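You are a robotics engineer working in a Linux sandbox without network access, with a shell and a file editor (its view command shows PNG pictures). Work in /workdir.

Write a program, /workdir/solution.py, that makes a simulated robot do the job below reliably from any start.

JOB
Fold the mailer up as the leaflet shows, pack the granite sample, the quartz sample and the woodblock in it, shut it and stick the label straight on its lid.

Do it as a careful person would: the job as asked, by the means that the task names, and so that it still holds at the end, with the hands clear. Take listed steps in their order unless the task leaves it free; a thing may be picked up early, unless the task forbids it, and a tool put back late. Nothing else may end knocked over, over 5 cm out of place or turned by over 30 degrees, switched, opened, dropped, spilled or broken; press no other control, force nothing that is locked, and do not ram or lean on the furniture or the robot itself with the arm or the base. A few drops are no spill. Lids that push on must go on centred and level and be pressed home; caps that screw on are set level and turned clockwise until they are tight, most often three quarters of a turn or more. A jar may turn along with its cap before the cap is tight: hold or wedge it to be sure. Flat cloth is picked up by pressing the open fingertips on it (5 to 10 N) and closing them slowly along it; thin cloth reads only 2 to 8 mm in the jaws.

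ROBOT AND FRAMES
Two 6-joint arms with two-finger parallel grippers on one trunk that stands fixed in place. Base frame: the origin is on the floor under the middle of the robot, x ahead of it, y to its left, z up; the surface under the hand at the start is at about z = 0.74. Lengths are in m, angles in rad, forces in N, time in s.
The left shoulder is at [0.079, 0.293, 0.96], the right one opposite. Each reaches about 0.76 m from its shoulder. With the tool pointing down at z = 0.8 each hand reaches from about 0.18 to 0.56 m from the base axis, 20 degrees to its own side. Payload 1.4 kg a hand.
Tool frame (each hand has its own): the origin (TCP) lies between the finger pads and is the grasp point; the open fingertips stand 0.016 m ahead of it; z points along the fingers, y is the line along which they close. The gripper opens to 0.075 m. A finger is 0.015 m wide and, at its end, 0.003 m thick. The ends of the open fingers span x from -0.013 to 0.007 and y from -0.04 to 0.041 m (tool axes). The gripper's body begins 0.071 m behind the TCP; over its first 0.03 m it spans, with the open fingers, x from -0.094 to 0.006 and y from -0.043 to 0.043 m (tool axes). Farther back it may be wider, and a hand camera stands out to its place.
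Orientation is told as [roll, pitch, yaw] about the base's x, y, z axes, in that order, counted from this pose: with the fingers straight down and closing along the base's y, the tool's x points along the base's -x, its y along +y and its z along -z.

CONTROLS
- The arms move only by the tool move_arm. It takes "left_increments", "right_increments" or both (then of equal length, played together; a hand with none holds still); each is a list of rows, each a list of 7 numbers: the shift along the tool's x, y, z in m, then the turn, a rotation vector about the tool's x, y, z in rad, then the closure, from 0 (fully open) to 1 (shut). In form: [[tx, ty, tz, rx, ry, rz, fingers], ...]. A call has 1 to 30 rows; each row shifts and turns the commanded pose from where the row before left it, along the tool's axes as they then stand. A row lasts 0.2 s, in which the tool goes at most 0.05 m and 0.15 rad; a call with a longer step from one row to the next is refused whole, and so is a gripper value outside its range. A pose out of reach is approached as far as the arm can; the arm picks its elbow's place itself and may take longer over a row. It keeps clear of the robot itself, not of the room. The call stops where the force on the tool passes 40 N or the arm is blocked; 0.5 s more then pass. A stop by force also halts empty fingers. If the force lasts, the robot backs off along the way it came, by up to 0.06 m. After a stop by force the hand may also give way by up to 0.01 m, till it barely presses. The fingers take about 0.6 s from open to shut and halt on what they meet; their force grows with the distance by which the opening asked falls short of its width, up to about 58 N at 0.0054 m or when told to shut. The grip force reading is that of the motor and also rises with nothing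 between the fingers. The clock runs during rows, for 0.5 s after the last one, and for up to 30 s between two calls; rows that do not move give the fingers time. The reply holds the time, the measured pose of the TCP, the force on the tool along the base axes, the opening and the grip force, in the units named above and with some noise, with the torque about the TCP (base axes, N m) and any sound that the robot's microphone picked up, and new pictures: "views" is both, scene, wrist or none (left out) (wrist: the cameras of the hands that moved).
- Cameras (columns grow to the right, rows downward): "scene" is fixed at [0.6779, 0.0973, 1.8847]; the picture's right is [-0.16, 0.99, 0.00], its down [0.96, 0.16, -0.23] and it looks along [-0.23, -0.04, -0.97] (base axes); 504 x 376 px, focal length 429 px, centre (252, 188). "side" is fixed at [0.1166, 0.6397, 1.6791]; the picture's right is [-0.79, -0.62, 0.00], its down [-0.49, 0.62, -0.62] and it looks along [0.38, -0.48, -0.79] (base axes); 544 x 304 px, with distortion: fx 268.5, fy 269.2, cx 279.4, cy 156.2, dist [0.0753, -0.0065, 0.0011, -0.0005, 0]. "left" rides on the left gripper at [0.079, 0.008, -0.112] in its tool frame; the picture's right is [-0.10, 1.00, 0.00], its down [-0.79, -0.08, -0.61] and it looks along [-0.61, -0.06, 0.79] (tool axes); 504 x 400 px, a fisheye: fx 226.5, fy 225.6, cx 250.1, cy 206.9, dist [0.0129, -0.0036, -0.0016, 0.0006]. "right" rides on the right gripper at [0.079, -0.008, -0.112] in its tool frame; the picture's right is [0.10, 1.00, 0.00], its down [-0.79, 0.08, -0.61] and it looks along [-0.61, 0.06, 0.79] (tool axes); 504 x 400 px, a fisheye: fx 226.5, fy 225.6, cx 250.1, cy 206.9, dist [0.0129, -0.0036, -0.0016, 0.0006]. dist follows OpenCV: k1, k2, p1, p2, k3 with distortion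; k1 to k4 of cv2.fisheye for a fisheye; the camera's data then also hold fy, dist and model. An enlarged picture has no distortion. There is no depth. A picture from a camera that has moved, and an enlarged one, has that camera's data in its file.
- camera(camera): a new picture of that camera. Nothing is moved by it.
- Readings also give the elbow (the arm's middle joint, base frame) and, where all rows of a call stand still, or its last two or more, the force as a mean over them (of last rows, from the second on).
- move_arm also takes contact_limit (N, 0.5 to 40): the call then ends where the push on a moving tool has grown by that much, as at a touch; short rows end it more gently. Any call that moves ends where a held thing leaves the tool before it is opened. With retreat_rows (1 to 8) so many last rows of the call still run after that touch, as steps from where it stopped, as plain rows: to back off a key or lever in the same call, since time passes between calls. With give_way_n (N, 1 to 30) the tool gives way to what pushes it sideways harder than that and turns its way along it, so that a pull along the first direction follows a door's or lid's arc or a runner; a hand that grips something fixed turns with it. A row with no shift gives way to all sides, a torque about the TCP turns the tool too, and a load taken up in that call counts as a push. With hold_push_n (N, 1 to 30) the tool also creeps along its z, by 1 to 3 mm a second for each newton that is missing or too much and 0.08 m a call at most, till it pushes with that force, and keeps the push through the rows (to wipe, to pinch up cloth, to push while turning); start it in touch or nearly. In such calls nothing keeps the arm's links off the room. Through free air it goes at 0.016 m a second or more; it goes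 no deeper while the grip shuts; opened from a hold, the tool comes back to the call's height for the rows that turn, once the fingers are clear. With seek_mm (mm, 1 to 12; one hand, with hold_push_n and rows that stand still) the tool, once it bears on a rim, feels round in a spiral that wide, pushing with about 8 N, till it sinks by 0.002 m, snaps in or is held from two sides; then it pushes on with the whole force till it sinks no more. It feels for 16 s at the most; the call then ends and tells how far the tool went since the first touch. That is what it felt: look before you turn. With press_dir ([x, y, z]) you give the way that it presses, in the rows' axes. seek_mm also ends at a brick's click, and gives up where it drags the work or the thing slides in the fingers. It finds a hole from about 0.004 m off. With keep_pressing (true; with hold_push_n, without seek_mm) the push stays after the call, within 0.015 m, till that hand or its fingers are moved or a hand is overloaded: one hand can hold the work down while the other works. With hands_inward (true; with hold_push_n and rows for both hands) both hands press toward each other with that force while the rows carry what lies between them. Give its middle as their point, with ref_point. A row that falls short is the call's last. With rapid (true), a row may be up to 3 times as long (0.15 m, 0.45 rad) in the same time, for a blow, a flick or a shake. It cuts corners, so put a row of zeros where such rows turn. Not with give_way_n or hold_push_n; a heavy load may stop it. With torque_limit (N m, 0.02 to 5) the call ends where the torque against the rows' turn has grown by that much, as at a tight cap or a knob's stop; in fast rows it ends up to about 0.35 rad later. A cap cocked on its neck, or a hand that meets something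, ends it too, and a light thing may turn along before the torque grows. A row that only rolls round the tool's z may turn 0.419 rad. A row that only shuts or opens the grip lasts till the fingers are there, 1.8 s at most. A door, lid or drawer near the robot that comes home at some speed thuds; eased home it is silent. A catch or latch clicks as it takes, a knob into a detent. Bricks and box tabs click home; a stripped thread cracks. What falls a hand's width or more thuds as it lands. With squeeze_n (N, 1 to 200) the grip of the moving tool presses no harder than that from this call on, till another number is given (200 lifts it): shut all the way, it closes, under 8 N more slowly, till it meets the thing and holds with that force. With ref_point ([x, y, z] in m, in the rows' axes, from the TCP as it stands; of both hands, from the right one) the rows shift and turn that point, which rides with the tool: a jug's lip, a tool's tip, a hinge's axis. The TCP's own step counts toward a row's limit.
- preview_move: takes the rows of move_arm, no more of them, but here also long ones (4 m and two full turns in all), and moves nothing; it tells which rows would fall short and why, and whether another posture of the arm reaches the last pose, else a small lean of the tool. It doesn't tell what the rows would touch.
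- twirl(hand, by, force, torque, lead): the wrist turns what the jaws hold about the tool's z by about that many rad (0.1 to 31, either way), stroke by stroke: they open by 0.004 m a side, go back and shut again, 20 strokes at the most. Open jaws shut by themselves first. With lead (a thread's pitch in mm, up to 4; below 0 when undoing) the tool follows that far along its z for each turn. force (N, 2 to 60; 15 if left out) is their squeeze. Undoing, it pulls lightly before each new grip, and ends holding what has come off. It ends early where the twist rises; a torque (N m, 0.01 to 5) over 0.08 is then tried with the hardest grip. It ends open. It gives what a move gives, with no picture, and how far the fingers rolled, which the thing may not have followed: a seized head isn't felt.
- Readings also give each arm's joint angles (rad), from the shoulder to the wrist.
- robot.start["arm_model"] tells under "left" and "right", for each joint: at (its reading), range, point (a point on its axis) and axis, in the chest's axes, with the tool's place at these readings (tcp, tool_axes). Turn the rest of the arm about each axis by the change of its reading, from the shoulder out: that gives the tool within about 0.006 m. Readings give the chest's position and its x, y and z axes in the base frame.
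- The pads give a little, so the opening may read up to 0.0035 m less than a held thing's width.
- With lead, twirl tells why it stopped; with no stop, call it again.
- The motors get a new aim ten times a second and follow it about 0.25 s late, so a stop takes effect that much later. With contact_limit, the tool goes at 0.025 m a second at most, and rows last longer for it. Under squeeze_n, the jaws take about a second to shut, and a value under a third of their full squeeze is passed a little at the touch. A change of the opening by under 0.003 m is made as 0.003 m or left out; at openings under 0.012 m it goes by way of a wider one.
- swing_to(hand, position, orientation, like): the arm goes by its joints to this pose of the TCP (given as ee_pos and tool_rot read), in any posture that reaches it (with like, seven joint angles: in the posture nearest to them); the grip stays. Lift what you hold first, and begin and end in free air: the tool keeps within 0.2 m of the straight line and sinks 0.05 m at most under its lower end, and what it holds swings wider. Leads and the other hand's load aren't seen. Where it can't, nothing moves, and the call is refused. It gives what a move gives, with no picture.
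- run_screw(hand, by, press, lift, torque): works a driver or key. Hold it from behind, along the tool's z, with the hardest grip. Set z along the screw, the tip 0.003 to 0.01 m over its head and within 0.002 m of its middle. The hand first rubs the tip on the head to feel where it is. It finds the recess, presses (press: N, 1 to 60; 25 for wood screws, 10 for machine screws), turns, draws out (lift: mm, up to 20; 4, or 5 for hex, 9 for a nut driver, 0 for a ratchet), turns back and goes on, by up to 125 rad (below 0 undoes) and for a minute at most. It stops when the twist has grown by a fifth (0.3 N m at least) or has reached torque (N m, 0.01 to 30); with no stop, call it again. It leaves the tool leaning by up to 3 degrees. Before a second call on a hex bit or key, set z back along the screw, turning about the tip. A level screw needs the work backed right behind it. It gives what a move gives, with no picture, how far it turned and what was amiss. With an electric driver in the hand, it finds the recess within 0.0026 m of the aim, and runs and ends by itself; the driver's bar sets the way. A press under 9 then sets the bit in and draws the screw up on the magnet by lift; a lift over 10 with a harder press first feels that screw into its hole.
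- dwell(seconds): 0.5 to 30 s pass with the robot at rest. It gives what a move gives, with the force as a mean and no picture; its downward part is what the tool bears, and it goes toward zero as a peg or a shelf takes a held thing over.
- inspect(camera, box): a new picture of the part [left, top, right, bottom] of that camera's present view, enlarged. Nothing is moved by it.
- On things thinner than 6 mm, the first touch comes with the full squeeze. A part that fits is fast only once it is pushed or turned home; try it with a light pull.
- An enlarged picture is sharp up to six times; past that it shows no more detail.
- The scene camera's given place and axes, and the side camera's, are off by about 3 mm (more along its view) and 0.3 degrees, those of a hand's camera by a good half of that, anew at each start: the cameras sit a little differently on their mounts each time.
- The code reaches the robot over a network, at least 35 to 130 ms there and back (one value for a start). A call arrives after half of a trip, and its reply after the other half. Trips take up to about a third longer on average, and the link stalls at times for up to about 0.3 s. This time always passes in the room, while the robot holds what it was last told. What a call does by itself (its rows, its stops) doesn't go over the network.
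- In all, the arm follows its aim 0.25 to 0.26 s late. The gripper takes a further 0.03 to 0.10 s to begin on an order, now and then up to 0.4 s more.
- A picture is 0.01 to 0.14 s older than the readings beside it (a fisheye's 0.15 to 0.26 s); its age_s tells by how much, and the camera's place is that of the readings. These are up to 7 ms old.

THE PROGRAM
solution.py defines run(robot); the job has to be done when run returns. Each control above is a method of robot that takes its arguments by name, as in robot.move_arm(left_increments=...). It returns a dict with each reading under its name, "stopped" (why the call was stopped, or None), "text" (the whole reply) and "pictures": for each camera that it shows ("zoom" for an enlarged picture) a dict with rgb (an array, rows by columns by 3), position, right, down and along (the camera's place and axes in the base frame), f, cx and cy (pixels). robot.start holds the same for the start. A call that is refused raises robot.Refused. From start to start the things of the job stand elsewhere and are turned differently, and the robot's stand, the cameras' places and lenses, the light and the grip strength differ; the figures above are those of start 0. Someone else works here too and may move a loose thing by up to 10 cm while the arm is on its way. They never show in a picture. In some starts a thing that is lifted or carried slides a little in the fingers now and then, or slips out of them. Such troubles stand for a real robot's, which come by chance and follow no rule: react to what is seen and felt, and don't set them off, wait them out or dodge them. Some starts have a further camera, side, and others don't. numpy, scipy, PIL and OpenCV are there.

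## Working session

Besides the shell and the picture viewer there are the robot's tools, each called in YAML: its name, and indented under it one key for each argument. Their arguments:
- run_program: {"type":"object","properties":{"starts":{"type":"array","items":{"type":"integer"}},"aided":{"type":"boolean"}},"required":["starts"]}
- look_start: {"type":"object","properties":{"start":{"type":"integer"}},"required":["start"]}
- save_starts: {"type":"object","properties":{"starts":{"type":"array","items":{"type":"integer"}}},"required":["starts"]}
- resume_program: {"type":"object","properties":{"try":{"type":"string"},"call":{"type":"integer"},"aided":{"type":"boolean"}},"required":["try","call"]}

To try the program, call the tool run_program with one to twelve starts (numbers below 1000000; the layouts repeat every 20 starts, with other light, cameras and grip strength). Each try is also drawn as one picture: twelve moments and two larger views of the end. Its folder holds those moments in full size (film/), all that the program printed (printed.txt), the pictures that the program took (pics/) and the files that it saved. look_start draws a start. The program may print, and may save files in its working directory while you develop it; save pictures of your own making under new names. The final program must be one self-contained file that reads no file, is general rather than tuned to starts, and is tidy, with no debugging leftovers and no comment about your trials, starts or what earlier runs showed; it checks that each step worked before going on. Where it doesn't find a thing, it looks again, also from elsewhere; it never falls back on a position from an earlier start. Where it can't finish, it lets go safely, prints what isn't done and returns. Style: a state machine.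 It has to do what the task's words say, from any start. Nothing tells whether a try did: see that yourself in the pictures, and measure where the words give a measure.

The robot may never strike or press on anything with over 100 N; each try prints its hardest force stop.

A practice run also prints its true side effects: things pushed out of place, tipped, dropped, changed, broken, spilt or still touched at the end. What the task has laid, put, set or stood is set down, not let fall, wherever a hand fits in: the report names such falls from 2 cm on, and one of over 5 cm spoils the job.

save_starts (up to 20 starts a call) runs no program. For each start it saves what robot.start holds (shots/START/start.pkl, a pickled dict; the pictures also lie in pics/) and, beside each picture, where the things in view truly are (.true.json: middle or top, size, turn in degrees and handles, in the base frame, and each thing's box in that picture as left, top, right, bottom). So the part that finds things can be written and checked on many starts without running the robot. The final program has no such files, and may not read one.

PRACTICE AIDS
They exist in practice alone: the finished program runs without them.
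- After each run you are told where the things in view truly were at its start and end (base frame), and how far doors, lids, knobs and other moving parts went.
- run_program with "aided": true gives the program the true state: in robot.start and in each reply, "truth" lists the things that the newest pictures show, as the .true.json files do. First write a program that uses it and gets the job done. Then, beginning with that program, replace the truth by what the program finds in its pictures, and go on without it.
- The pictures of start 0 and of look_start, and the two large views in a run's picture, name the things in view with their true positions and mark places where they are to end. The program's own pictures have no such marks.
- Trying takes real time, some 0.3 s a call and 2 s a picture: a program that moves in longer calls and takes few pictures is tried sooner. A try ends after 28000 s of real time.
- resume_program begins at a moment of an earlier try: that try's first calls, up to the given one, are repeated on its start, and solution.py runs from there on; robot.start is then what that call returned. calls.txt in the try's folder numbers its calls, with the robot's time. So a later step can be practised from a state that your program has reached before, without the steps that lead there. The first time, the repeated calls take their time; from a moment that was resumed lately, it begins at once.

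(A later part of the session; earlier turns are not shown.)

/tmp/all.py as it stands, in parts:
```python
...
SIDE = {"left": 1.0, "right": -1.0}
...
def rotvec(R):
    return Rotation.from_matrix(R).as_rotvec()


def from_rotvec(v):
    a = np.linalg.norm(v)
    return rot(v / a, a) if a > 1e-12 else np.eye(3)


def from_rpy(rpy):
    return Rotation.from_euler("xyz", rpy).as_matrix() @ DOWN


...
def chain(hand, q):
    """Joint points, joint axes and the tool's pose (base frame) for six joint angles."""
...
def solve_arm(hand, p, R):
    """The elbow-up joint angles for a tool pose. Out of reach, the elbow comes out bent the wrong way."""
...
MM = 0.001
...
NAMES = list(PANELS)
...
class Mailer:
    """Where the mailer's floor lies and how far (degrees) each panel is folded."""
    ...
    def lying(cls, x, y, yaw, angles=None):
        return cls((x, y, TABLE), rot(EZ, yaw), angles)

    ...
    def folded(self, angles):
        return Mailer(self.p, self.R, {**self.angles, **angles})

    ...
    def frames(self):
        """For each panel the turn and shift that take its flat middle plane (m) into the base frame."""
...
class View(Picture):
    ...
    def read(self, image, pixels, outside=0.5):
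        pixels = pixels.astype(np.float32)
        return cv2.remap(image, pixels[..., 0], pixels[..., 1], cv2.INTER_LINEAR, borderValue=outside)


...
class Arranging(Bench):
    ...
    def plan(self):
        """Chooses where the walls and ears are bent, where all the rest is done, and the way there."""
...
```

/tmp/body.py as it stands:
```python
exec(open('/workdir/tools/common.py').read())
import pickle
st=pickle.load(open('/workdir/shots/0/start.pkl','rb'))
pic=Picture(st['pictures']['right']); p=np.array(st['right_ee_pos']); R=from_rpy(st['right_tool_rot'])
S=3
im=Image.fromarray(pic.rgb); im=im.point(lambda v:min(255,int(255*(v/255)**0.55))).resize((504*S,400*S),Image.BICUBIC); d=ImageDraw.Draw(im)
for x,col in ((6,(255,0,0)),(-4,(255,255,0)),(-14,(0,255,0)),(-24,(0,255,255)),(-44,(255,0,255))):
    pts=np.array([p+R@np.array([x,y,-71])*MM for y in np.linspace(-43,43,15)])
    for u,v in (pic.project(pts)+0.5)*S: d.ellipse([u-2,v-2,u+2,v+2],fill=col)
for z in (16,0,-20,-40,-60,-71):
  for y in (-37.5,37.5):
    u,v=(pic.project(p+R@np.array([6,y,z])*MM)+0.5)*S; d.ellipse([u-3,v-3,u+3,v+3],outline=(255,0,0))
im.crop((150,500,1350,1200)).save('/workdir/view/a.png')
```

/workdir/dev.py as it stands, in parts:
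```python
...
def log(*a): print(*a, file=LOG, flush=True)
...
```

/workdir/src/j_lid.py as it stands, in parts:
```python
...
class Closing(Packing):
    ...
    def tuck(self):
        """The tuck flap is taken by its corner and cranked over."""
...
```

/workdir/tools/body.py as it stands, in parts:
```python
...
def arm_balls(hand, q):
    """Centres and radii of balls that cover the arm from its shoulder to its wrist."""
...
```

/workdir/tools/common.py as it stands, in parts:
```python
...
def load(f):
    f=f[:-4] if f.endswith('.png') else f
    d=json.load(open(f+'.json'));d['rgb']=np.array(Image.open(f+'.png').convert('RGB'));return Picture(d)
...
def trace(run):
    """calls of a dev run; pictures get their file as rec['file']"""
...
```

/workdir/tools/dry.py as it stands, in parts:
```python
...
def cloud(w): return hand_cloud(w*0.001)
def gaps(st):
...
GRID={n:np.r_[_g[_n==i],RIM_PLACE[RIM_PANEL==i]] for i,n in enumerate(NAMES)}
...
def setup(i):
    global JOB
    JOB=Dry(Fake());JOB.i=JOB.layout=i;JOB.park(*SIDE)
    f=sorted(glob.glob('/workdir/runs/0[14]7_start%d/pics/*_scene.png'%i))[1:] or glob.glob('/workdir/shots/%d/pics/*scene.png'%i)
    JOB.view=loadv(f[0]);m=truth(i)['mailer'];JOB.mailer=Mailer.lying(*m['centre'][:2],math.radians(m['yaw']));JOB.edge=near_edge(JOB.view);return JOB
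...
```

```bash
cd /workdir; grep -l "left forearm leant" runs/0*/log.txt | head -60 | while read f; do awk -v d=$f '/^== /{st=$2} /left forearm leant/{if(st=="tuck"){getline; if ($0 ~ /\|/) print d, $0}}' $f; done | cut -c1-200 | tail -12; cat tools/body.py; cat tools/see.py
cat > /tmp/tk.py <<'EOF'
import sys
sys.argv=['x']
exec(open('/workdir/tools/dry.py').read().split("if __name__==")[0])
LIM.update({'m':3,'h':90,'b':10,'c':10}); STRIDE=1
for x,y,a,T in [(0.41,0.055,-88,True),(0.40,0.09,-90,False)]:
    TOUCH=T
    job=setup(14);job.plan();print('--',x,y,a)
    ang=dict.fromkeys(NAMES[1:],89.5);ang.update({'lid':0,'tuck':0,'left wing':94,'right wing':94})
    job.mailer=Mailer.lying(x,y,math.radians(a),ang);job.hand='right'
    try: job.tuck()
    except Trouble as e: print('TROUBLE',e)
EOF
python3 /tmp/tk.py
```

```text
runs/061_start61/log.txt cranked #386 t720 r [ 46  80 173] d[3 3 7] F[-3  4 -3] w2.1/53 l [-64 -59  48] d[ 0  2 -1] F[  0   0 -11] w2.5/53 | fron=90 lid=-14 tuck=98 lfe=90 lbe=90 lo=90 lt=93 li=87 rt=
runs/061_start62/log.txt cranked #386 t739 r [ 46  80 173] d[4 1 8] F[-3  5 -4] w2.2/57 l [-64 -59  48] d[-1 -1 -2] F[ 1 -1 -8] w2.6/58 | fron=90 lid=-14 tuck=98 lfe=90 lbe=90 lo=90 lt=93 li=87 rt=90 
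runs/062_start87/log.txt cranked #437 t807 r [ 46  80 173] d[4 3 8] F[-3  4 -3] w2.2/58 l [-64 -59  48] d[-2  1 -2] F[  0  -1 -10] w2.4/58 | fron=90 lid=-14 tuck=99 lfe=90 lbe=90 lo=90 lt=81 li=98 rt=
runs/063_start101/log.txt cranked #411 t754 r [ 46  80 173] d[ 0 -1  7] F[ 0  5 -3] w2.2/53 l [-64 -59  48] d[-1 -1 -2] F[-1  0 -8] w2.6/53 | fron=90 lid=-13 tuck=98 lfe=90 lbe=90 lo=90 lt=81 li=99 rt
runs/063_start105/log.txt cranked #453 t837 r [ 46  80 173] d[1 1 7] F[ 0  5 -3] w2.1/50 l [-64 -59  48] d[ 0  1 -2] F[ -1  -1 -10] w2.6/51 | fron=90 lid=-14 tuck=99 lfe=90 lbe=90 lo=90 lt=81 li=98 rt
runs/063_start111/log.txt cranked #389 t713 r [ 46  80 173] d[3 1 7] F[-2  3 -2] w2.1/50 l [-64 -59  48] d[ 0  1 -2] F[  0  -1 -10] w2.6/50 | fron=90 lid=-14 tuck=99 lfe=90 lbe=90 lo=90 lt=81 li=98 rt
runs/063_start116/log.txt cranked #599 t1038 r [ 46  80 173] d[2 0 7] F[-2  5 -3] w2.1/57 l [-64 -59  48] d[-1  0 -5] F[-1 -2 -6] w2.6/57 | fron=89 lid=-13 tuck=98 lfe=90 lbe=90 lo=90 lt=80 li=99 rt=8
runs/063_start118/log.txt cranked #379 t721 r [ 46  80 173] d[3 1 7] F[-3  4 -4] w2.0/60 l [-64 -59  48] d[-2 -3 -2] F[  2   1 -12] w2.6/60 | fron=90 lid=-14 tuck=99 lfe=90 lbe=90 lo=90 lt=79 li=100 r
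from scipy.spatial import cKDTree

TIP = 0.016
FINGER = np.array([[0, -5, 2.5], [20, -23, 7], [30, -33, 9], [52, -54, 19], [68, -94, 26], [80, -94, 27]]) * 1e-3


def hand_cloud(opening, pitch=0.008):
    """Points on the hand's skin in the tool's frame."""
    pts = []
    for h in np.r_[0, 0.004, np.arange(0.008, 0.081, pitch)]:
        x0, t = np.interp(h, FINGER[:, 0], FINGER[:, 1]), np.interp(h, FINGER[:, 0], FINGER[:, 2])
        for x in np.linspace(x0, 0.007, int((0.007 - x0) / pitch) + 2):
            pts += [(x, s * (opening / 2 + y), h) for s in (-1, 1) for y in (0, t / 2, t)]
    pts += [(x, y, h) for x in np.linspace(-0.096, 0.007, 11) for y in np.linspace(-0.043, 0.043, 9) for h in (0.08, 0.105)]
    pts += [(-0.044 + 0.029 * math.cos(a), 0.029 * math.sin(a), h)
            for a in np.linspace(0, 6.28, 16) for h in np.arange(0.11, 0.17, 0.011)]
    pts += [(-0.093, y, 0.126) for y in (-0.016, 0, 0.016)]
    pts += [(x, 0, 0.138) for x in np.arange(-0.01, 0.08, 0.01)]
    pts += [(0.088 + a, y, 0.138 + b) for a, b in ((0.016, 0), (0, 0.016), (-0.016, 0), (0, -0.016)) for y in (-0.019, 0, 0.019)]
    pts = np.array(pts)
    pts[:, 2] = TIP - pts[:, 2]
    return pts


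def arm_balls(hand, q):
    """Centres and radii of balls that cover the arm from its shoulder to its wrist."""
    P, A, _, _ = chain(hand, q)
    balls = []
    for a, b, r in ((P[1], P[2], 0.045), (P[2], P[3], 0.045), (P[3], P[4], 0.045)):
        balls += [(*(a + (b - a) * k), r) for k in np.linspace(0, 1, int(np.linalg.norm(b - a) / 0.03) + 2)]
    balls += [(*(P[4] + A[4] * SIDE[hand] * k), 0.037) for k in (0.03, 0.06)]
    return np.array(balls)
"""see.py cols scale RUN:n,n,.. [RUN:n..] -> view/a.png (pictures by call number)"""
exec(open('/workdir/tools/common.py').read())
cols,scale=int(sys.argv[1]),float(sys.argv[2]);ims=[]
for a in sys.argv[3:]:
    run,ns=a.split(':');tr=trace(run)
    for n in ns.split(','):
        over=n.endswith('o');r=tr[int(n.rstrip('o'))]
        im=overlay(placed(r),Mailer(*r['mailer']),1,allrim=True) if over else Image.open(r['file']).convert('RGB')
        if r['cams'][0] in SIDE: im=im.rotate(180)
        im=im.resize((int(im.width*scale),int(im.height*scale)),Image.BICUBIC);ImageDraw.Draw(im).text((3,3),'%s #%s %s'%(run,n,r['opts'].get('camera')),fill=(255,255,0));ims.append(im)
W,H=max(i.width for i in ims),max(i.height for i in ims)
M=Image.new('RGB',(W*min(cols,len(ims)),H*-(-len(ims)//cols)))
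for k,im in enumerate(ims): M.paste(im,(k%cols*W,k//cols*H))
M.save('/workdir/view/a.png')
-- 0.41 0.055 -88
   steady:1944<tuck:2116 r n=11 l:fron=-2@8
   steady:1946<tuck:2116 r n=3 l:fron=-2@0
   tuck:2125 r n=33 r:tuck=-4@30
   tuck:2129 r n=26 r:tuck=-6@1 r:lid=-5@23 r:rw=-7@24
   tuck:2134 r n=13 r:lid=-5@0 r:tuck=-6@0 r:rw=-7@0
-- 0.4 0.09 -90
```

```bash
cd /workdir; python3 tools/see.py 3 1.0 063_start101:411,412 061_start61:386,387 063_start118:379,380; grep -A1 -B2 "forearm" runs/063_start101/log.txt | cut -c1-260; sed -n '408,411p' runs/063_start101/calls.txt | cut -c1-200
```

```text
== tuck #406 t742
gripped #408 t749 r [ 46  59 211] d[ 1 -2 -5] F[0 0 0] w2.2/53 l [-64 -59  48] d[-1 -3 -2] F[  0   0 -11] w2.6/52 | fron=90 lid=2 tuck=-1 lfe=90 lbe=90 lo=90 lt=81 li=99 lw=93 rw=96 | pose err [3.3 3.6 0.4] 1.1 tilt 0
   TEXT #410 the left forearm leant on something, up to 5 N
cranked #411 t754 r [ 46  80 173] d[ 0 -1  7] F[ 0  5 -3] w2.2/53 l [-64 -59  48] d[-1 -1 -2] F[-1  0 -8] w2.6/53 | fron=90 lid=-13 tuck=98 lfe=90 lbe=90 lo=90 lt=81 li=99 rt=80 rw=96 | pose err [3.4 0.6 0.4] 0.1 tilt 0
408 748.7 s camera
409 748.7 s inspect
410 754.3 s move_arm
411 754.4 s camera
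```

View /workdir/view/a.png

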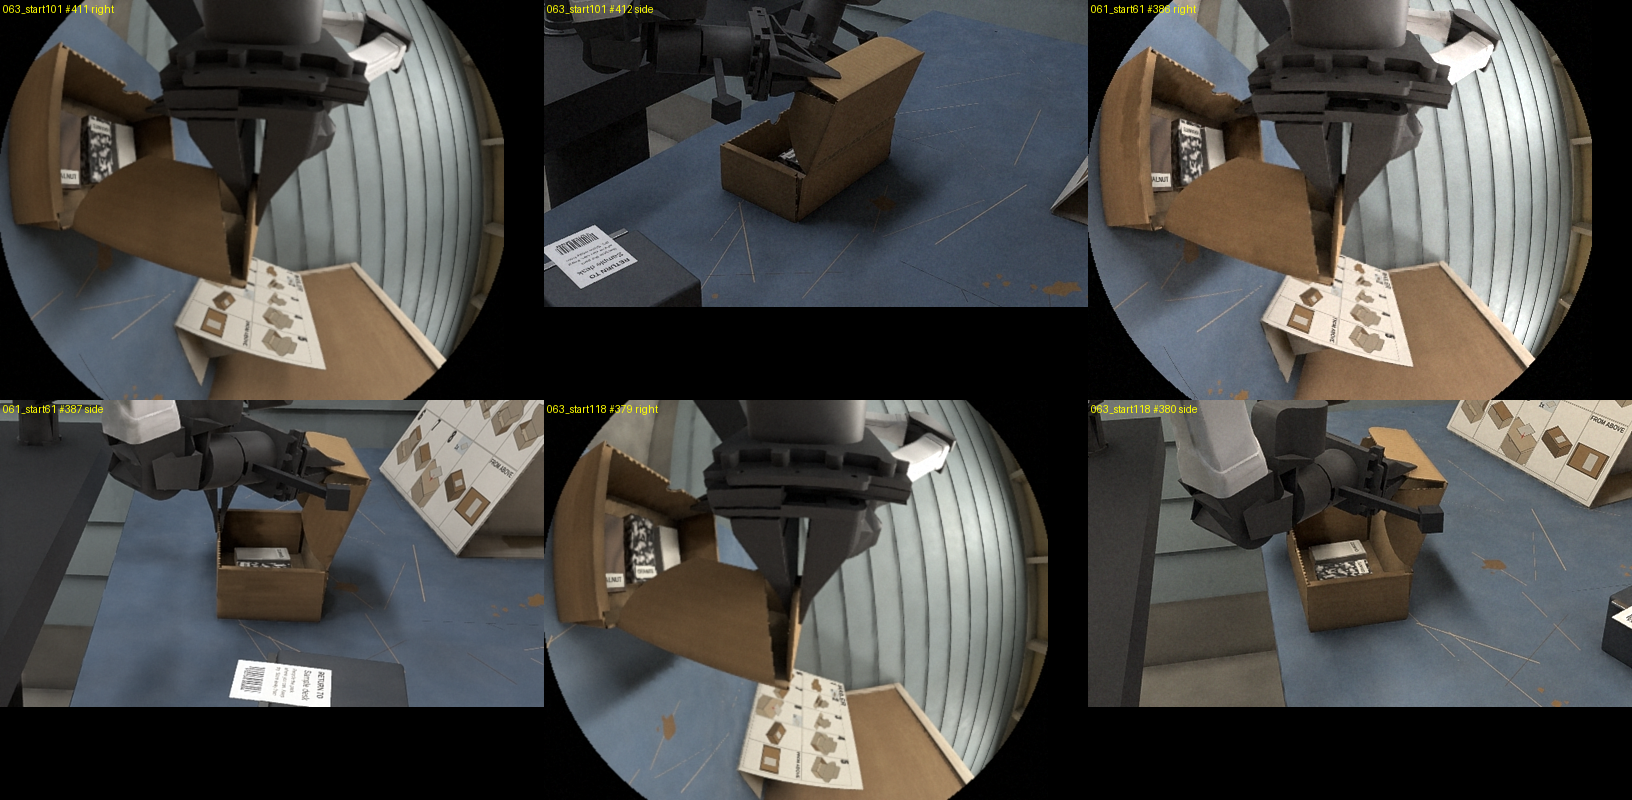

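```bash
cd /workdir; cat > /tmp/ln.py <<'EOF'
exec(open('/workdir/tools/common.py').read())
import re
np.set_printoptions(precision=3,suppress=True,linewidth=200)
for k,d in enumerate(sorted(glob.glob('/workdir/runs/067_start*'))):
    run=os.path.basename(d);tr=trace(run)
    n=int(re.search(r'cranked #(\d+)',open(d+'/log.txt').read().split('== tuck')[1])[1])
    r=tr[n]
    if k==0: print(r['text']); print(tr[n+1]['text'])
    print(run,'LEAN' if 'leant' in r['text'] else '    ',np.array(r['mailer'][0][:2]),'L',np.array(r['left_joint angles']),'R',np.array(r['right_joint angles']),np.array(r['right_elbow']), np.array(r['left_ft_torque']))
EOF
python3 /tmp/ln.py
```

```text
t: 702.7
left_ee_pos: [0.3448, 0.12, 0.7958]
left_tool_rot: [-0.056, -0.58, -1.548]
left_wrist_force: [-0.3, -0.9, 8.5]
left_ft_torque: [0.03, -0.04, 0.14]
left_width: 0.0025
left_finger_force: 58.1
left_joint angles: [0.405, 0.387, 0.0, 2.178, 0.367, 1.023, -1.101]
left_elbow: [0.17, 0.253, 1.204]
right_ee_pos: [0.4548, -0.01, 0.9468]
right_tool_rot: [-1.545, -0.173, 2.405]
right_wrist_force: [-4.2, -2.2, 2.2]
right_ft_torque: [-0.18, 0.3, 0.19]
right_width: 0.0022
right_finger_force: 57.9
right_joint angles: [0.661, 0.496, 0.0, 2.482, -1.381, 1.393, -1.403]
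right_elbow: [0.1749, -0.2109, 1.1919]
right joints allow a turn about the tool's z of: [3.316, -0.524]
the left forearm leant on something, up to 5 N
chest position: [-0.0002, -0.0001, 0.96]
chest axes: [[1.0, 0.0, 0.0002], [0.0, 1.0, 0.0001], [-0.0002, -0.0001, 1.0]]
t: 713.2
left_ee_pos: [0.345, 0.12, 0.7958]
left_tool_rot: [-0.056, -0.58, -1.548]
left_wrist_force: [-0.2, -0.2, 10.1]
left_mean force: [0.01, -0.22, 9.76]
left_ft_torque: [-0.04, -0.08, 0.16]
left_width: 0.0025
left_finger_force: 58.0
left_joint angles: [0.405, 0.389, 0.0, 2.178, 0.367, 1.023, -1.101]
left_elbow: [0.17, 0.253, 1.204]
right_ee_pos: [0.4549, -0.0098, 0.9468]
right_tool_rot: [-1.545, -0.173, 2.407]
right_wrist_force: [-3.4, -1.6, 2.3]
right_mean force: [-3.62, -1.65, 2.21]
right_ft_torque: [-0.16, 0.15, 0.12]
right_width: 0.0022
right_finger_force: 58.1
right_joint angles: [0.661, 0.496, 0.0, 2.482, -1.381, 1.391, -1.403]
right_elbow: [0.1749, -0.2109, 1.1919]
chest position: [-0.0002, -0.0001, 0.96]
chest axes: [[1.0, 0.0, 0.0002], [0.0, 1.0, 0.0001], [-0.0002, -0.0001, 1.0]]
067_start180 LEAN [0.404 0.045] L [ 0.405  0.387  0.     2.178  0.367  1.023 -1.101] R [ 0.661  0.496  0.     2.482 -1.381  1.393 -1.403] [ 0.175 -0.211  1.192] [ 0.03 -0.04  0.14]
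067_start182      [0.403 0.049] L [ 0.438  0.344  0.     2.239  0.293  1.087 -1.037] R [ 0.586  0.559  0.     2.374 -1.196  1.272 -1.407] [ 0.193 -0.211  1.184] [-0.05 -0.02  0.16]
067_start183 LEAN [0.418 0.043] L [ 0.398  0.346  0.     2.222  0.283  0.998 -1.072] R [ 0.609  0.553  0.     2.386 -1.253  1.353 -1.475] [ 0.19  -0.209  1.185] [-0.25 -0.02  0.13]
067_start185 LEAN [0.407 0.057] L [ 0.403  0.351  0.     2.224  0.325  1.066 -1.155] R [ 0.614  0.572  0.     2.36  -1.21   1.342 -1.353] [ 0.193 -0.206  1.182] [-0.22  0.02  0.16]
067_start187 LEAN [0.405 0.053] L [ 0.436  0.276  0.     2.33   0.183  1.058 -0.969] R [ 0.585  0.557  0.     2.36  -1.204  1.222 -1.436] [ 0.193 -0.212  1.184] [-0.27 -0.01  0.14]
067_start189      [0.399 0.053] L [ 0.41   0.328  0.     2.265  0.3    1.044 -1.049] R [ 0.6    0.569  0.     2.363 -1.197  1.258 -1.515] [ 0.194 -0.208  1.182] [-0.09  0.    0.1 ]
067_start191      [0.411 0.052] L [ 0.377  0.382  0.     2.189  0.367  1.03  -1.096] R [ 0.658  0.531  0.     2.424 -1.316  1.395 -1.461] [ 0.182 -0.206  1.188] [-0.13 -0.04  0.15]
067_start192 LEAN [0.394 0.063] L [ 0.419  0.216  0.     2.4    0.159  1.045 -1.08 ] R [ 0.674  0.527  0.     2.436 -1.321  1.349 -1.436] [ 0.18  -0.205  1.188] [-0.22  0.06  0.17]
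067_start194      [0.42  0.049] L [ 0.372  0.415  0.     2.135  0.405  1.049 -1.079] R [ 0.609  0.539  0.     2.403 -1.302  1.321 -1.349] [ 0.188 -0.211  1.186] [-0.11 -0.03  0.23]
067_start195 LEAN [0.414 0.051] L [ 0.387  0.414  0.     2.131  0.412  1.052 -1.227] R [ 0.649  0.536  0.     2.421 -1.318  1.422 -1.391] [ 0.183 -0.206  1.187] [-0.12 -0.02  0.26]
067_start197 LEAN [0.404 0.088] L [ 0.309  0.354  0.     2.22   0.422  1.072 -1.239] R [ 0.712  0.588  0.     2.311 -1.216  1.429 -1.433] [ 0.186 -0.191  1.18 ] [-0.07 -0.03  0.16]
067_start198 LEAN [0.406 0.041] L [ 0.435  0.419  0.     2.129  0.426  1.101 -1.126] R [ 0.632  0.511  0.     2.471 -1.346  1.358 -1.426] [ 0.18  -0.212  1.19 ] [ 0.02 -0.04  0.04]
```

```bash
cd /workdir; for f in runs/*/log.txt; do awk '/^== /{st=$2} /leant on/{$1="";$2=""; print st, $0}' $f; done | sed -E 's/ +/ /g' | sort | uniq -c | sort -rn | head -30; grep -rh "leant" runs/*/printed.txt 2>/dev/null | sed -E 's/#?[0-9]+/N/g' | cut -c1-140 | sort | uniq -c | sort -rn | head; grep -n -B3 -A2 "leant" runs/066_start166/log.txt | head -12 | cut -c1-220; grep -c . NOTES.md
```

```text
     18 tuck the left forearm leant on something, up to 5 N
     12 tuck the left forearm leant on something, up to 4 N
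      2 to_middle the right forearm leant on something, up to 6 N
      1 to_middle the right forearm leant on something, up to 14 N
      1 nudge_front the right forearm leant on something, up to 14 N
30-slid r [-67 -77   3] d[ 6 32  4] F[-5 -1 -8] w0.0/43 l [ 26 181   3] d[-56 -15  -1] F[  9   4 -13] w0.0/43
31-  look #107 right n=441  pose err [-2.4  0.6  1.4] -0.1 tilt 0
32-  stroke (0.354 0.024 -34) -> (0.352 0.076 -70) miss [ 7.  -4.3] 7.9
33:   TEXT #108 the right forearm leant on something, up to 6 N
34-  look #109 right n=352  pose err [0.4 1.6 0.4] -0.1 tilt 0
35-slid r [ 56 -59   3] d[-12  21   5] F[-3 -4 -7] w0.0/43 l [-88 109   3] d[-14 -17  -1] F[  1   5 -10] w0.0/42
--
208-wing bent #448 t935 r [150 -10 135] d[ 1 -1 -1] F[ 0 -1  0] w0.0/43 l [-64 -59  48] d[ 0 -1 -2] F[  0   0 -11] w2.6/56
209-== tuck #449 t936
210-gripped #450 t942 r [ 46  59 211] d[-1  0 -5] F[0 0 0] w2.1/56 l [-64 -59  48] d[ 0 -1 -2] F[  0   0 -10] w2.6/56
211:   TEXT #451 the left forearm leant on something, up to 5 N
212-cranked #451 t948 r [ 46  80 173] d[0 0 8] F[-1  4 -3] w2.1/56 l [-64 -59  48] d[ 0  1 -2] F[ 0  0 -8] w2.6/56
52
```

```bash
cd /workdir; cat > /tmp/ln2.py <<'EOF'
import sys
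sys.argv=['x']
exec(open('/workdir/tools/dry.py').read().split("if __name__==")[0])
import re
for d in sorted(glob.glob('/workdir/runs/067_start*')):
    recs={}
    with open(d+'/trace.pkl','rb') as f:
        while True:
            try: r=pickle.load(f); recs[r['n']]=r
            except EOFError: break
    n=int(re.search(r'cranked #(\d+)',open(d+'/log.txt').read().split('== tuck')[1])[1]); r=recs[n]
    a=r['arms']['left']; q=a['q']+a['offsets']; B=arm_balls('left',q); B[:,:3]+=a['shift']
    out=[]
    for lid,t in ((0,0),(0,20),(0,40),(-3,55),(-7,70),(-11,85),(-14,98)):
        m=Mailer(*r['mailer']).folded({'lid':lid,'tuck':t}); Rn,pn=m.frames()['tuck']; pts=pn+GRID['tuck']@Rn[:,:2].T*MM
        out.append(round((np.linalg.norm(pts[:,None]-B[:,:3],axis=2)-B[:,3]).min()*1000))
    print(d[-3:],'LEAN' if 'leant' in r['text'] else '    ',out)
EOF
python3 /tmp/ln2.py
```

```text
180 LEAN [33, 18, 7, 9, 16, 26, 36]
182      [35, 19, 8, 11, 18, 28, 38]
183 LEAN [35, 20, 9, 11, 17, 27, 36]
185 LEAN [34, 19, 8, 11, 17, 27, 37]
187 LEAN [38, 21, 10, 12, 19, 30, 40]
189      [36, 20, 9, 12, 19, 29, 39]
191      [34, 20, 8, 10, 16, 25, 35]
192 LEAN [35, 19, 8, 10, 17, 27, 37]
194      [35, 20, 9, 11, 18, 27, 37]
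195 LEAN [33, 19, 9, 11, 17, 26, 36]
197 LEAN [32, 18, 8, 10, 16, 25, 34]
198 LEAN [35, 20, 9, 12, 19, 28, 38]
```

```bash
cd /workdir; for s in 189 191 195 198; do echo "--- $s"; awk '/^== (to_middle|to_last_place|straighten)/{p=1;print;next} /^== /{p=0} p' runs/067_start$s/log.txt | grep -v "  look" | cut -c1-150; done; grep -l "right forearm leant" runs/*/log.txt
```

```text
--- 189
== to_middle #43 t63
slid r [ -57 -153    4] d[-2  2  2] F[ -4  -1 -14] w0.0/40 l [-191   43    4] d[ 2  0 -1] F[ -4   2 -10] w0.0/42
  stroke (0.453 0.100 -47) -> (0.385 0.123 -69) miss [14.4  6.3] 6.4
   TEXT #56 stopped in row 3 (right hand): the arm was blocked (hand on something outside); the commanded pose is now the measured one
slid
  stroke (0.399 0.129 -62) -> (0.395 0.120 -90) miss [-5.9  1.9] 1.6
== straighten #126 t265
== to_last_place #153 t329
   TEXT #157 stopped in row 17 (right hand): the arm was blocked (hand on something outside); the commanded pose is now the measured one
slid
  stroke (0.395 0.121 -87) -> (0.395 0.050 -90) miss [0.5 6.2] 3.9
--- 191
== to_middle #43 t67
slid r [112  77   4] d[11 -4 -2] F[-4  3 -9] w0.0/37 l [  38 -152    4] d[-9  7 -1] F[ 6 -2 -8] w0.0/38
  stroke (0.449 0.019 -151) -> (0.416 0.038 -121) miss [ 30.  -11.2] -8.9
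slid r [76 79  4] d[  9 -16  -1] F[ -4   2 -11] w0.0/38 l [  66 -200    4] d[-15  40  -2] F[  6  -4 -10] w0.0/38
  stroke (0.446 0.027 -129) -> (0.395 0.050 -90) miss [76.8  8.8] -23.8
   TEXT #66 stopped in row 17 (left hand): the force on the tool passed its limit at 40 N (the readings are from after the stop); the commanded pose i
slid
  stroke (0.472 0.059 -114) -> (0.395 0.050 -90) miss [48.4  2.7] -16.2
slid r [147  23   4] d[-2 -8 -1] F[ -1   0 -10] w0.0/38 l [ -27 -160    4] d[20  0 -2] F[ 0 -4 -8] w0.0/0
  stroke (0.443 0.053 -106) -> (0.395 0.050 -90) miss [25.2  1.2] -9.1
slid r [140  26   4] d[ 0 -8 -1] F[ -1   1 -12] w0.0/37 l [ -44 -151    4] d[ 5 24  0] F[  2  -6 -12] w0.3/1
  stroke (0.420 0.051 -99) -> (0.395 0.050 -90) miss [12.1  0.6] -4.7
slid r [141  23   4] d[-2 -3 -1] F[ -1   1 -12] w0.0/38 l [ -55 -119    4] d[1 7 0] F[ 3 -4 -9] w0.0/0
  stroke (0.407 0.051 -95) -> (0.395 0.050 -90) miss [8.  0.6] -3.0
== straighten #167 t334
slid l [139  -9   4] d[5 8 0] F[ -1  -6 -11] w0.0/28 r [-138   10    4] d[-2  3  0] F[  2  -3 -11] w0.0/38
  stroke (0.407 0.050 -92) -> (0.395 0.050 -90) miss [1.5 0.3] -0.3
== to_last_place #205 t414
--- 195
== to_middle #54 t82
slid r [-45 209   4] d[11 -6  1] F[ -7   1 -13] w0.0/42 l [142 -29   4] d[-20  14   1] F[ 5  1 -9] w0.0/41
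  stroke (0.498 0.134 164) -> (0.483 0.131 -169) miss [4.5 4.5] 2.2
slid r [132 126   3] d[  5 -18   3] F[ -1   7 -11] w0.0/42 l [  13 -110    3] d[10 19  1] F[  3  -2 -13] w0.0/42
  stroke (0.488 0.135 -167) -> (0.471 0.118 -143) miss [ 2.6 -2.9] 1.2
   TEXT #74 stopped in row 16 (left hand): the force on the tool passed its limit at 40 N (the readings are from after the stop); the commanded pose i
slid
  stroke (0.473 0.115 -142) -> (0.428 0.086 -116) miss [23.  11.4] -12.7
slid r [157  60   4] d[  1 -18   1] F[  1   6 -12] w0.0/42 l [ -21 -130    4] d[13 15  0] F[ 1 -5 -8] w0.0/0
  stroke (0.451 0.097 -129) -> (0.428 0.086 -116) miss [ 3.6 -2.3] -1.2
slid r [148 119   4] d[ 14 -48  -1] F[ -1   9 -14] w0.0/42 l [ -5 -63   4] d[19 13  1] F[ 1 -4 -7] w0.0/1
  stroke (0.432 0.084 -118) -> (0.395 0.050 -90) miss [9.2 5.4] -5.1
slid r [145  26   4] d[-1 -2  1] F[  2   2 -12] w0.0/42 l [-133   -7    4] d[1 3 0] F[ 1 -5 -9] w0.0/0
  stroke (0.404 0.055 -95) -> (0.395 0.050 -90) miss [3.3 1.2] -1.5
== straighten #157 t303
== to_last_place #184 t367
--- 198
== to_middle #101 t168
   TEXT #105 stopped in row 18 (right hand): the arm was blocked (hand on something outside); the commanded pose is now the measured one
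slid
  stroke (0.455 0.193 -85) -> (0.425 0.122 -87) miss [3.9 2.5] 0.2
slid r [228 -34   4] d[-2 -2  1] F[  4  -2 -12] w0.0/46 l [-59 -19   4] d[10  3  2] F[  2  -2 -12] w0.0/46
  stroke (0.429 0.124 -87) -> (0.395 0.050 -90) miss [-1.  -0.6] 0.2
== straighten #170 t339
== to_last_place #197 t404
runs/056_start26/log.txt
runs/058_start46/log.txt
runs/062_start80/log.txt
runs/066_start166/log.txt
```

```bash
cd /workdir; cat > /tmp/ln3.py <<'EOF'
import sys
sys.argv=['x']
exec(open('/workdir/tools/dry.py').read().split("if __name__==")[0])
import re
JOB=None
for d in sorted(glob.glob('/workdir/runs/0[56]*')):
    try: txt=open(d+'/log.txt').read()
    except: continue
    for m in re.finditer(r'#(\d+) the right forearm leant on something, up to (\d+)',txt):
        recs={}
        with open(d+'/trace.pkl','rb') as f:
            while True:
                try: r=pickle.load(f); recs[r['n']]=r
                except Exception: break
        n=int(m[1]); a,b=recs[n-1],recs[n]
        print(d[-14:],n,m[2],'N')
        for h in SIDE: print('  ',h,np.round(np.array(a[h+'_ee_pos'])*1000),'->',np.round(np.array(b[h+'_ee_pos'])*1000),np.round(np.degrees(a[h+'_joint angles'])),'->',np.round(np.degrees(b[h+'_joint angles'])))
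        for t in np.linspace(0,1,6):
            st={}
            for h in SIDE:
                Ra,Rb=from_rpy(a[h+'_tool_rot']),from_rpy(b[h+'_tool_rot'])
                st[h]=((1-t)*np.array(a[h+'_ee_pos'])+t*np.array(b[h+'_ee_pos']),Ra@from_rotvec(t*rotvec(Ra.T@Rb)),0.0)
            print('     ',{k:round(v) for k,v in gaps(st).items()})
EOF
python3 /tmp/ln3.py
```

```text
ns/056_start26 116 6 NTraceback (most recent call last):
  File "/tmp/ln3.py", line 17, in <module>
    for h in SIDE: print('  ',h,np.round(np.array(a[h+'_ee_pos'])*1000),'->',np.round(np.array(b[h+'_ee_pos'])*1000),np.round(np.degrees(a[h+'_joint angles'])),'->',np.round(np.degrees(b[h+'_joint angles'])))
                                                  ~^^^^^^^^^^^^^
KeyError: 'left_ee_pos'
```

```bash
cd /workdir; sed -i "s/n=int(m\[1\]); a,b=recs\[n-1\],recs\[n\]/n=int(m[1]); b=recs[n]; a=recs[max(k for k in recs if k<n and 'left_ee_pos' in recs[k])]/" /tmp/ln3.py; python3 /tmp/ln3.py; cat > /tmp/bl.py <<'EOF'
exec(open('/workdir/tools/common.py').read())
np.set_printoptions(precision=3,suppress=True,linewidth=200)
for run,n in (('067_start189',56),('067_start189',157),('067_start198',105),('067_start191',66),('067_start195',74)):
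    tr=trace(run);r=tr[n];p=tr[max(k for k in tr if k<n and 'left_ee_pos' in tr[k])]
    print(run,n,r['stopped'], r['call'])
    for h in SIDE: print('  ',h,np.array(p[h+'_ee_pos']),'->',np.array(r[h+'_ee_pos']),'F',np.array(r[h+'_wrist_force']),'rot',np.round(np.degrees(r[h+'_tool_rot'])),'q',np.round(np.degrees(r[h+'_joint angles'])), 'aim',r['arms'][h]['aim']['at'],r['arms'][h]['aim']['push'])
EOF
python3 /tmp/bl.py
```

```text
ns/056_start26 116 6 N
   left [425. 172. 859.] -> [343. 124. 857.] [18. 29.  0. 96. 44. 89.  4.] -> [ 30.  23.   0. 104.  48.  89.  15.]
   right [288.  -4. 857.] -> [450. -57. 851.] [51. 33.  0. 90. 54. 89.  6.] -> [32. 41.  0. 78. 46. 93. 16.]
      {'ml': 44, 'caml': 205, 'bodyl': 166, 'mr': 35, 'camr': 217, 'bodyr': 102, 'hh': 58}
      {'ml': 43, 'caml': 207, 'bodyl': 156, 'mr': 36, 'camr': 212, 'bodyr': 111, 'hh': 46}
      {'ml': 42, 'caml': 210, 'bodyl': 145, 'mr': 38, 'camr': 206, 'bodyr': 122, 'hh': 46}
      {'ml': 42, 'caml': 212, 'bodyl': 135, 'mr': 40, 'camr': 201, 'bodyr': 137, 'hh': 40}
      {'ml': 41, 'caml': 214, 'bodyl': 126, 'mr': 41, 'camr': 195, 'bodyr': 155, 'hh': 49}
      {'ml': 40, 'caml': 215, 'bodyl': 118, 'mr': 42, 'camr': 189, 'bodyr': 174, 'hh': 68}
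ns/058_start46 74 14 N
   left [415. 198. 858.] -> [387. 102. 857.] [15. 28.  0. 97. 47. 87.  0.] -> [30. 30.  0. 94. 47. 90. 15.]
   right [360.  24. 852.] -> [428. -50. 849.] [47. 39.  0. 81. 49. 98. 31.] -> [34. 38.  0. 83. 45. 94. 19.]
      {'ml': 41, 'caml': 209, 'bodyl': 164, 'mr': 39, 'camr': 193, 'bodyr': 101, 'hh': 54}
      {'ml': 42, 'caml': 209, 'bodyl': 159, 'mr': 40, 'camr': 192, 'bodyr': 111, 'hh': 49}
      {'ml': 42, 'caml': 208, 'bodyl': 154, 'mr': 41, 'camr': 191, 'bodyr': 122, 'hh': 43}
      {'ml': 42, 'caml': 208, 'bodyl': 149, 'mr': 42, 'camr': 190, 'bodyr': 132, 'hh': 31}
      {'ml': 42, 'caml': 208, 'bodyl': 144, 'mr': 43, 'camr': 189, 'bodyr': 143, 'hh': 24}
      {'ml': 41, 'caml': 207, 'bodyl': 140, 'mr': 43, 'camr': 188, 'bodyr': 154, 'hh': 21}
ns/062_start80 288 14 N
   left [401. 104. 857.] -> [368. 108. 858.] [25. 29.  0. 97. 43. 85. 23.] -> [ 28.  21.   0. 107.  38.  87.  17.]
   right [386.  22. 867.] -> [386.  19. 873.] [ 44.  28.   0.  98.  28. 100.  43.] -> [43. 28.  0. 97. 28. 96. 33.]
      {'ml': 45, 'caml': 203, 'bodyl': 146, 'mr': 60, 'camr': 179, 'bodyr': 97, 'hh': 27}
      {'ml': 47, 'caml': 202, 'bodyl': 140, 'mr': 60, 'camr': 180, 'bodyr': 99, 'hh': 26}
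      {'ml': 48, 'caml': 201, 'bodyl': 133, 'mr': 60, 'camr': 182, 'bodyr': 100, 'hh': 24}
      {'ml': 48, 'caml': 201, 'bodyl': 127, 'mr': 60, 'camr': 183, 'bodyr': 102, 'hh': 20}
      {'ml': 49, 'caml': 200, 'bodyl': 122, 'mr': 60, 'camr': 184, 'bodyr': 104, 'hh': 15}
      {'ml': 50, 'caml': 199, 'bodyl': 116, 'mr': 60, 'camr': 186, 'bodyr': 105, 'hh': 11}
s/066_start166 108 6 N
   left [421. 175. 858.] -> [330. 126. 855.] [18. 29.  0. 95. 46. 88.  3.] -> [ 30.  21.   0. 108.  46.  89.  16.]
   right [284.   5. 858.] -> [444. -53. 851.] [52. 37.  0. 83. 59. 89.  7.] -> [32. 41.  0. 78. 46. 94. 17.]
      {'ml': 42, 'caml': 207, 'bodyl': 167, 'mr': 29, 'camr': 223, 'bodyr': 102, 'hh': 46}
      {'ml': 42, 'caml': 208, 'bodyl': 153, 'mr': 32, 'camr': 217, 'bodyr': 115, 'hh': 33}
      {'ml': 42, 'caml': 210, 'bodyl': 140, 'mr': 35, 'camr': 211, 'bodyr': 124, 'hh': 34}
      {'ml': 42, 'caml': 211, 'bodyl': 128, 'mr': 37, 'camr': 204, 'bodyr': 136, 'hh': 31}
      {'ml': 42, 'caml': 212, 'bodyl': 117, 'mr': 40, 'camr': 197, 'bodyr': 152, 'hh': 45}
      {'ml': 42, 'caml': 213, 'bodyl': 107, 'mr': 42, 'camr': 190, 'bodyr': 169, 'hh': 69}
067_start189 56 stopped in row 3 (right hand): the arm was blocked (hand on something outside); the commanded pose is now the measured one move_arm
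   left [0.312 0.205 0.758] -> [0.311 0.205 0.759] F [ 0.5 -0.3 -0.2] rot [ -4.  -3. -45.] q [ 21.  28.   0. 126.  25.  85. -24.] aim [0.317 0.204 0.744] [  3.474   2.752 -11.   ]
   right [ 0.391 -0.024  0.753] -> [ 0.388 -0.023  0.757] F [ 0.7  0.4 -0.2] rot [  1. -28.  18.] q [ 42.  37.   0. 112.   4. 100.  22.] aim [ 0.395 -0.02   0.744] [ -4.606  -0.475 -11.   ]
067_start189 157 stopped in row 17 (right hand): the arm was blocked (hand on something outside); the commanded pose is now the measured one move_arm
   left [0.401 0.172 0.771] -> [0.404 0.094 0.76 ] F [0.9 0.5 1. ] rot [-7. -9. -1.] q [ 27.  41.   0. 101.  27.  88.  26.] aim [0.408 0.17  0.758] [0. 0. 0.]
   right [0.405 0.061 0.764] -> [ 0.411 -0.012  0.758] F [-0.2 -0.8  0.1] rot [ 10. -26.  22.] q [ 37.  41.   0. 105.   6.  87.  13.] aim [0.412 0.074 0.758] [0. 0. 0.]
067_start198 105 stopped in row 18 (right hand): the arm was blocked (hand on something outside); the commanded pose is now the measured one move_arm
   left [0.356 0.257 0.772] -> [0.329 0.184 0.76 ] F [0.  0.4 0.6] rot [  4.  -2. -18.] q [ 25.  31.   0. 119.  28.  94.   7.] aim [0.359 0.255 0.758] [0. 0. 0.]
   right [0.47  0.068 0.779] -> [ 0.433 -0.01   0.769] F [ 0.3 -0.2 -0.4] rot [  7. -36.  12.] q [ 39.  39.   0. 110.  -4. 100.  22.] aim [0.488 0.056 0.758] [0. 0. 0.]
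067_start191 66 stopped in row 17 (left hand): the force on the tool passed its limit at 40 N (the readings are from after the stop); the commanded pose is now the measured one move_arm
   left [0.413 0.162 0.771] -> [0.318 0.12  0.758] F [-0.8 -0.4 -0.1] rot [ -1. -10. -42.] q [ 35.  30.   0. 122.  19.  88.  -8.] aim [0.418 0.159 0.758] [0. 0. 0.]
   right [ 0.423 -0.071  0.775] -> [ 0.418 -0.08   0.765] F [0.2 0.2 0.3] rot [  2. -19.  16.] q [ 31.  39.   0. 104.  18.  93.  14.] aim [ 0.434 -0.077  0.758] [0. 0. 0.]
067_start195 74 stopped in row 16 (left hand): the force on the tool passed its limit at 40 N (the readings are from after the stop); the commanded pose is now the measured one move_arm
   left [0.466 0.231 0.771] -> [0.401 0.198 0.76 ] F [-0.7  0.5  0.2] rot [  1. -14. -19.] q [ 17.  33.   0. 116.  18.  91.  -1.] aim [0.473 0.229 0.758] [0. 0. 0.]
   right [0.365 0.021 0.775] -> [ 0.372 -0.018  0.766] F [-0.3  0.6  0.5] rot [  6. -18.  11.] q [ 41.  39.   0. 104.  18.  93.  28.] aim [0.376 0.012 0.758] [0. 0. 0.]
```

```bash
cd /workdir; cat > /tmp/hh.py <<'EOF'
import sys
RUN=sys.argv[1]; part=int(sys.argv[2])
sys.argv=['x']
exec(open('/workdir/tools/dry.py').read().split("if __name__==")[0])
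import re
JOB=None
def parts(st):
    C={h:cloud(int(round(w*200))*5)@R.T+p for h,(p,R,w) in st.items()};B={h:arm_balls(h,solve_arm(h,p,R)) for h,(p,R,w) in st.items()}
    o={'HH':cKDTree(C['left']).query(C['right'],distance_upper_bound=0.08)[0].min()}
    for a,b in (('left','right'),('right','left')): o['H'+a[0]+'A']=(cKDTree(C[a]).query(B[b][:,:3])[0]-B[b][:,3]).min()
    o['AA']=(np.linalg.norm(B['left'][:,None,:3]-B['right'][None,:,:3],axis=2)-B['left'][:,None,3]-B['right'][None,:,3]).min()
    k=min(o,key=o.get); return o[k]*1000,k
for d in sorted(glob.glob('/workdir/runs/%s_*'%RUN))[part::2]:
    marks=[(int(n),s) for s,n in re.findall(r'^== (\w+) #(\d+)',open(d+'/log.txt').read(),re.M)]
    worst={}
    with open(d+'/trace.pkl','rb') as f:
        while True:
            try: r=pickle.load(f)
            except Exception: break
            if r['call']!='move_arm': continue
            if np.linalg.norm(np.subtract(r['left_ee_pos'],r['right_ee_pos']))>0.35: continue
            st=[s for n,s in marks if n<r['n']][-1]
            v,k=parts({h:(np.array(r[h+'_ee_pos']),from_rpy(r[h+'_tool_rot']),r[h+'_width']) for h in SIDE})
            if v<worst.get(st,(99,))[0]: worst[st]=(v,k,r['n'])
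    print(d[-3:],' '.join('%s=%.0f(%s#%d)'%(s,*w) for s,w in worst.items() if w[0]<45))
EOF
python3 /tmp/hh.py 067 0 > /tmp/o0.txt & python3 /tmp/hh.py 067 1; wait; cat /tmp/o0.txt
```

```text
182 start_front=35(HH#64) front_wall=27(HH#76) sides=31(HH#126) nudge_front=45(HH#148) back_wall=22(HH#163) pack=30(HH#268) lay_label=32(HH#353) rub=19(HH#367)
185 start_front=31(HH#84) front_wall=21(HH#96) ears=42(HH#115) sides=22(HH#146) nudge_front=40(HH#171) back_wall=10(HH#188) pack=27(HH#330) lay_label=35(HH#411) rub=19(HH#426)
189 start_front=34(HH#74) front_wall=31(HH#86) sides=42(AA#132) to_last_place=23(HH#154) back_wall=21(HH#186) lay_label=28(HH#393) rub=15(HH#408)
192 start_front=32(HH#82) front_wall=17(HH#93) ears=38(HH#130) sides=24(HH#143) nudge_front=38(HH#160) back_wall=4(HH#177) lay_label=40(HH#354) rub=12(HH#369)
195 front_wall=34(HH#117) ears=35(HH#136) sides=20(HlA#181) nudge_front=29(HH#190) back_wall=17(HH#205) pack=18(HH#327) rub=4(HH#433)
198 front_wall=40(HH#130) ears=32(HH#149) sides=16(HH#194) nudge_front=24(HH#201) back_wall=22(HH#205) pack=15(AA#303) rub=10(HH#404)
180 ears=34(HH#111) sides=20(HH#156) nudge_front=21(HH#163) back_wall=25(HH#177) pack=14(HH#263) rub=14(HH#359)
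183 front_wall=23(HH#71) ears=44(HH#108) sides=36(AA#117) nudge_front=44(HlA#141) back_wall=14(HH#155) pack=26(HH#248) lay_label=30(HH#334) rub=16(HH#349)
187 start_front=34(HH#106) front_wall=25(HH#117) sides=29(HlA#189) to_last_place=22(HH#193) back_wall=16(HH#223) lay_label=37(HH#385) rub=22(HH#402)
191 to_middle=14(AA#59) start_front=44(HH#115) front_wall=38(HH#127) ears=41(HH#146) sides=18(HH#202) nudge_front=32(HH#209) back_wall=21(HH#224) pack=17(HH#312) wings=45(HH#320) lay_label=45(HH#402) rub=10(HH#417)
194 to_middle=38(AA#53) front_wall=43(HH#133) ears=40(HH#152) sides=25(HH#198) nudge_front=31(HH#207) back_wall=25(HH#225) pack=26(HH#326) rub=17(HH#431)
197 start_front=43(HH#158) front_wall=31(HH#169) ears=40(HH#188) sides=25(HlA#240) nudge_front=35(HH#249) back_wall=18(HH#264) pack=31(HH#349) lay_label=38(HH#432) rub=4(HH#447)
```

```bash
cd /workdir; python3 - <<'EOF'
s=open('/tmp/hh.py').read()
s=s.replace("v,k=parts({h:(np.array(r[h+'_ee_pos']),from_rpy(r[h+'_tool_rot']),r[h+'_width']) for h in SIDE})",
"""if 'arms' not in r: continue
            def pose(h):
                a=r['arms'][h];q=solve_arm(h,np.array(r[h+'_ee_pos']),from_rpy(r[h+'_tool_rot']));p,R=chain(h,q+a['offsets'])[2:];return p+a['shift'],R,r[h+'_width']
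            v,k=parts({h:pose(h) for h in SIDE})""")
open('/tmp/hh.py','w').write(s)
EOF
python3 /tmp/hh.py 067 0 > /tmp/o0.txt & python3 /tmp/hh.py 067 1; wait; cat /tmp/o0.txt
```

```text
182 start_front=39(HH#64) front_wall=32(HH#76) sides=30(HH#126) nudge_front=44(HH#148) back_wall=23(HH#163) pack=26(HH#268) lay_label=36(HH#353) rub=14(HH#367)
185 start_front=37(HH#84) front_wall=32(HH#96) ears=45(HH#105) sides=25(HlA#162) nudge_front=39(HH#171) back_wall=17(HH#188) pack=25(HH#330) lay_label=37(HH#411) rub=14(HH#425)
189 to_middle=43(AA#52) start_front=38(HH#74) front_wall=32(HH#86) sides=33(AA#132) to_last_place=19(HH#154) nudge_front=42(HH#170) back_wall=22(HH#187) lay_label=37(HH#393) rub=13(HH#408)
192 start_front=35(HH#82) front_wall=29(HH#93) sides=28(AA#139) nudge_front=41(HH#160) back_wall=20(HH#177) lay_label=37(HH#354) rub=14(HH#369)
195 front_wall=32(HH#117) sides=25(HlA#181) nudge_front=39(HH#190) back_wall=20(HH#205) pack=24(HH#327) lay_label=36(HH#418) rub=15(HH#432)
198 front_wall=32(HH#130) sides=27(HH#194) nudge_front=41(HH#203) back_wall=21(HH#215) pack=23(HH#303) lay_label=39(HH#389) rub=14(HH#403)
180 start_front=37(HH#81) front_wall=33(HH#92) sides=29(HH#143) nudge_front=43(HH#165) back_wall=22(HH#177) pack=25(HH#263) lay_label=38(HH#344) rub=14(HH#358)
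183 front_wall=31(HH#71) sides=30(AA#117) nudge_front=45(HH#141) back_wall=23(HH#155) pack=25(HH#248) lay_label=37(HH#334) rub=13(HH#348)
187 start_front=37(HH#106) front_wall=30(HH#117) sides=26(HlA#189) to_last_place=17(HH#193) nudge_front=42(HH#209) back_wall=21(HH#223) lay_label=38(HH#385) rub=14(HH#401)
191 to_middle=17(AA#59) start_front=37(HH#115) front_wall=31(HH#127) sides=30(HH#184) nudge_front=43(HH#211) back_wall=22(HH#226) pack=21(HH#312) lay_label=38(HH#402) rub=16(HH#416)
194 to_middle=38(AA#53) start_front=38(HH#121) front_wall=30(HH#133) sides=27(HH#198) nudge_front=41(HH#207) back_wall=23(HH#226) pack=27(HH#326) lay_label=36(HH#416) rub=15(HH#430)
197 start_front=40(HH#158) front_wall=31(HH#169) sides=26(HlA#240) nudge_front=41(HH#249) back_wall=19(HH#264) pack=32(HH#349) lay_label=36(HH#432) rub=13(HH#447)
```

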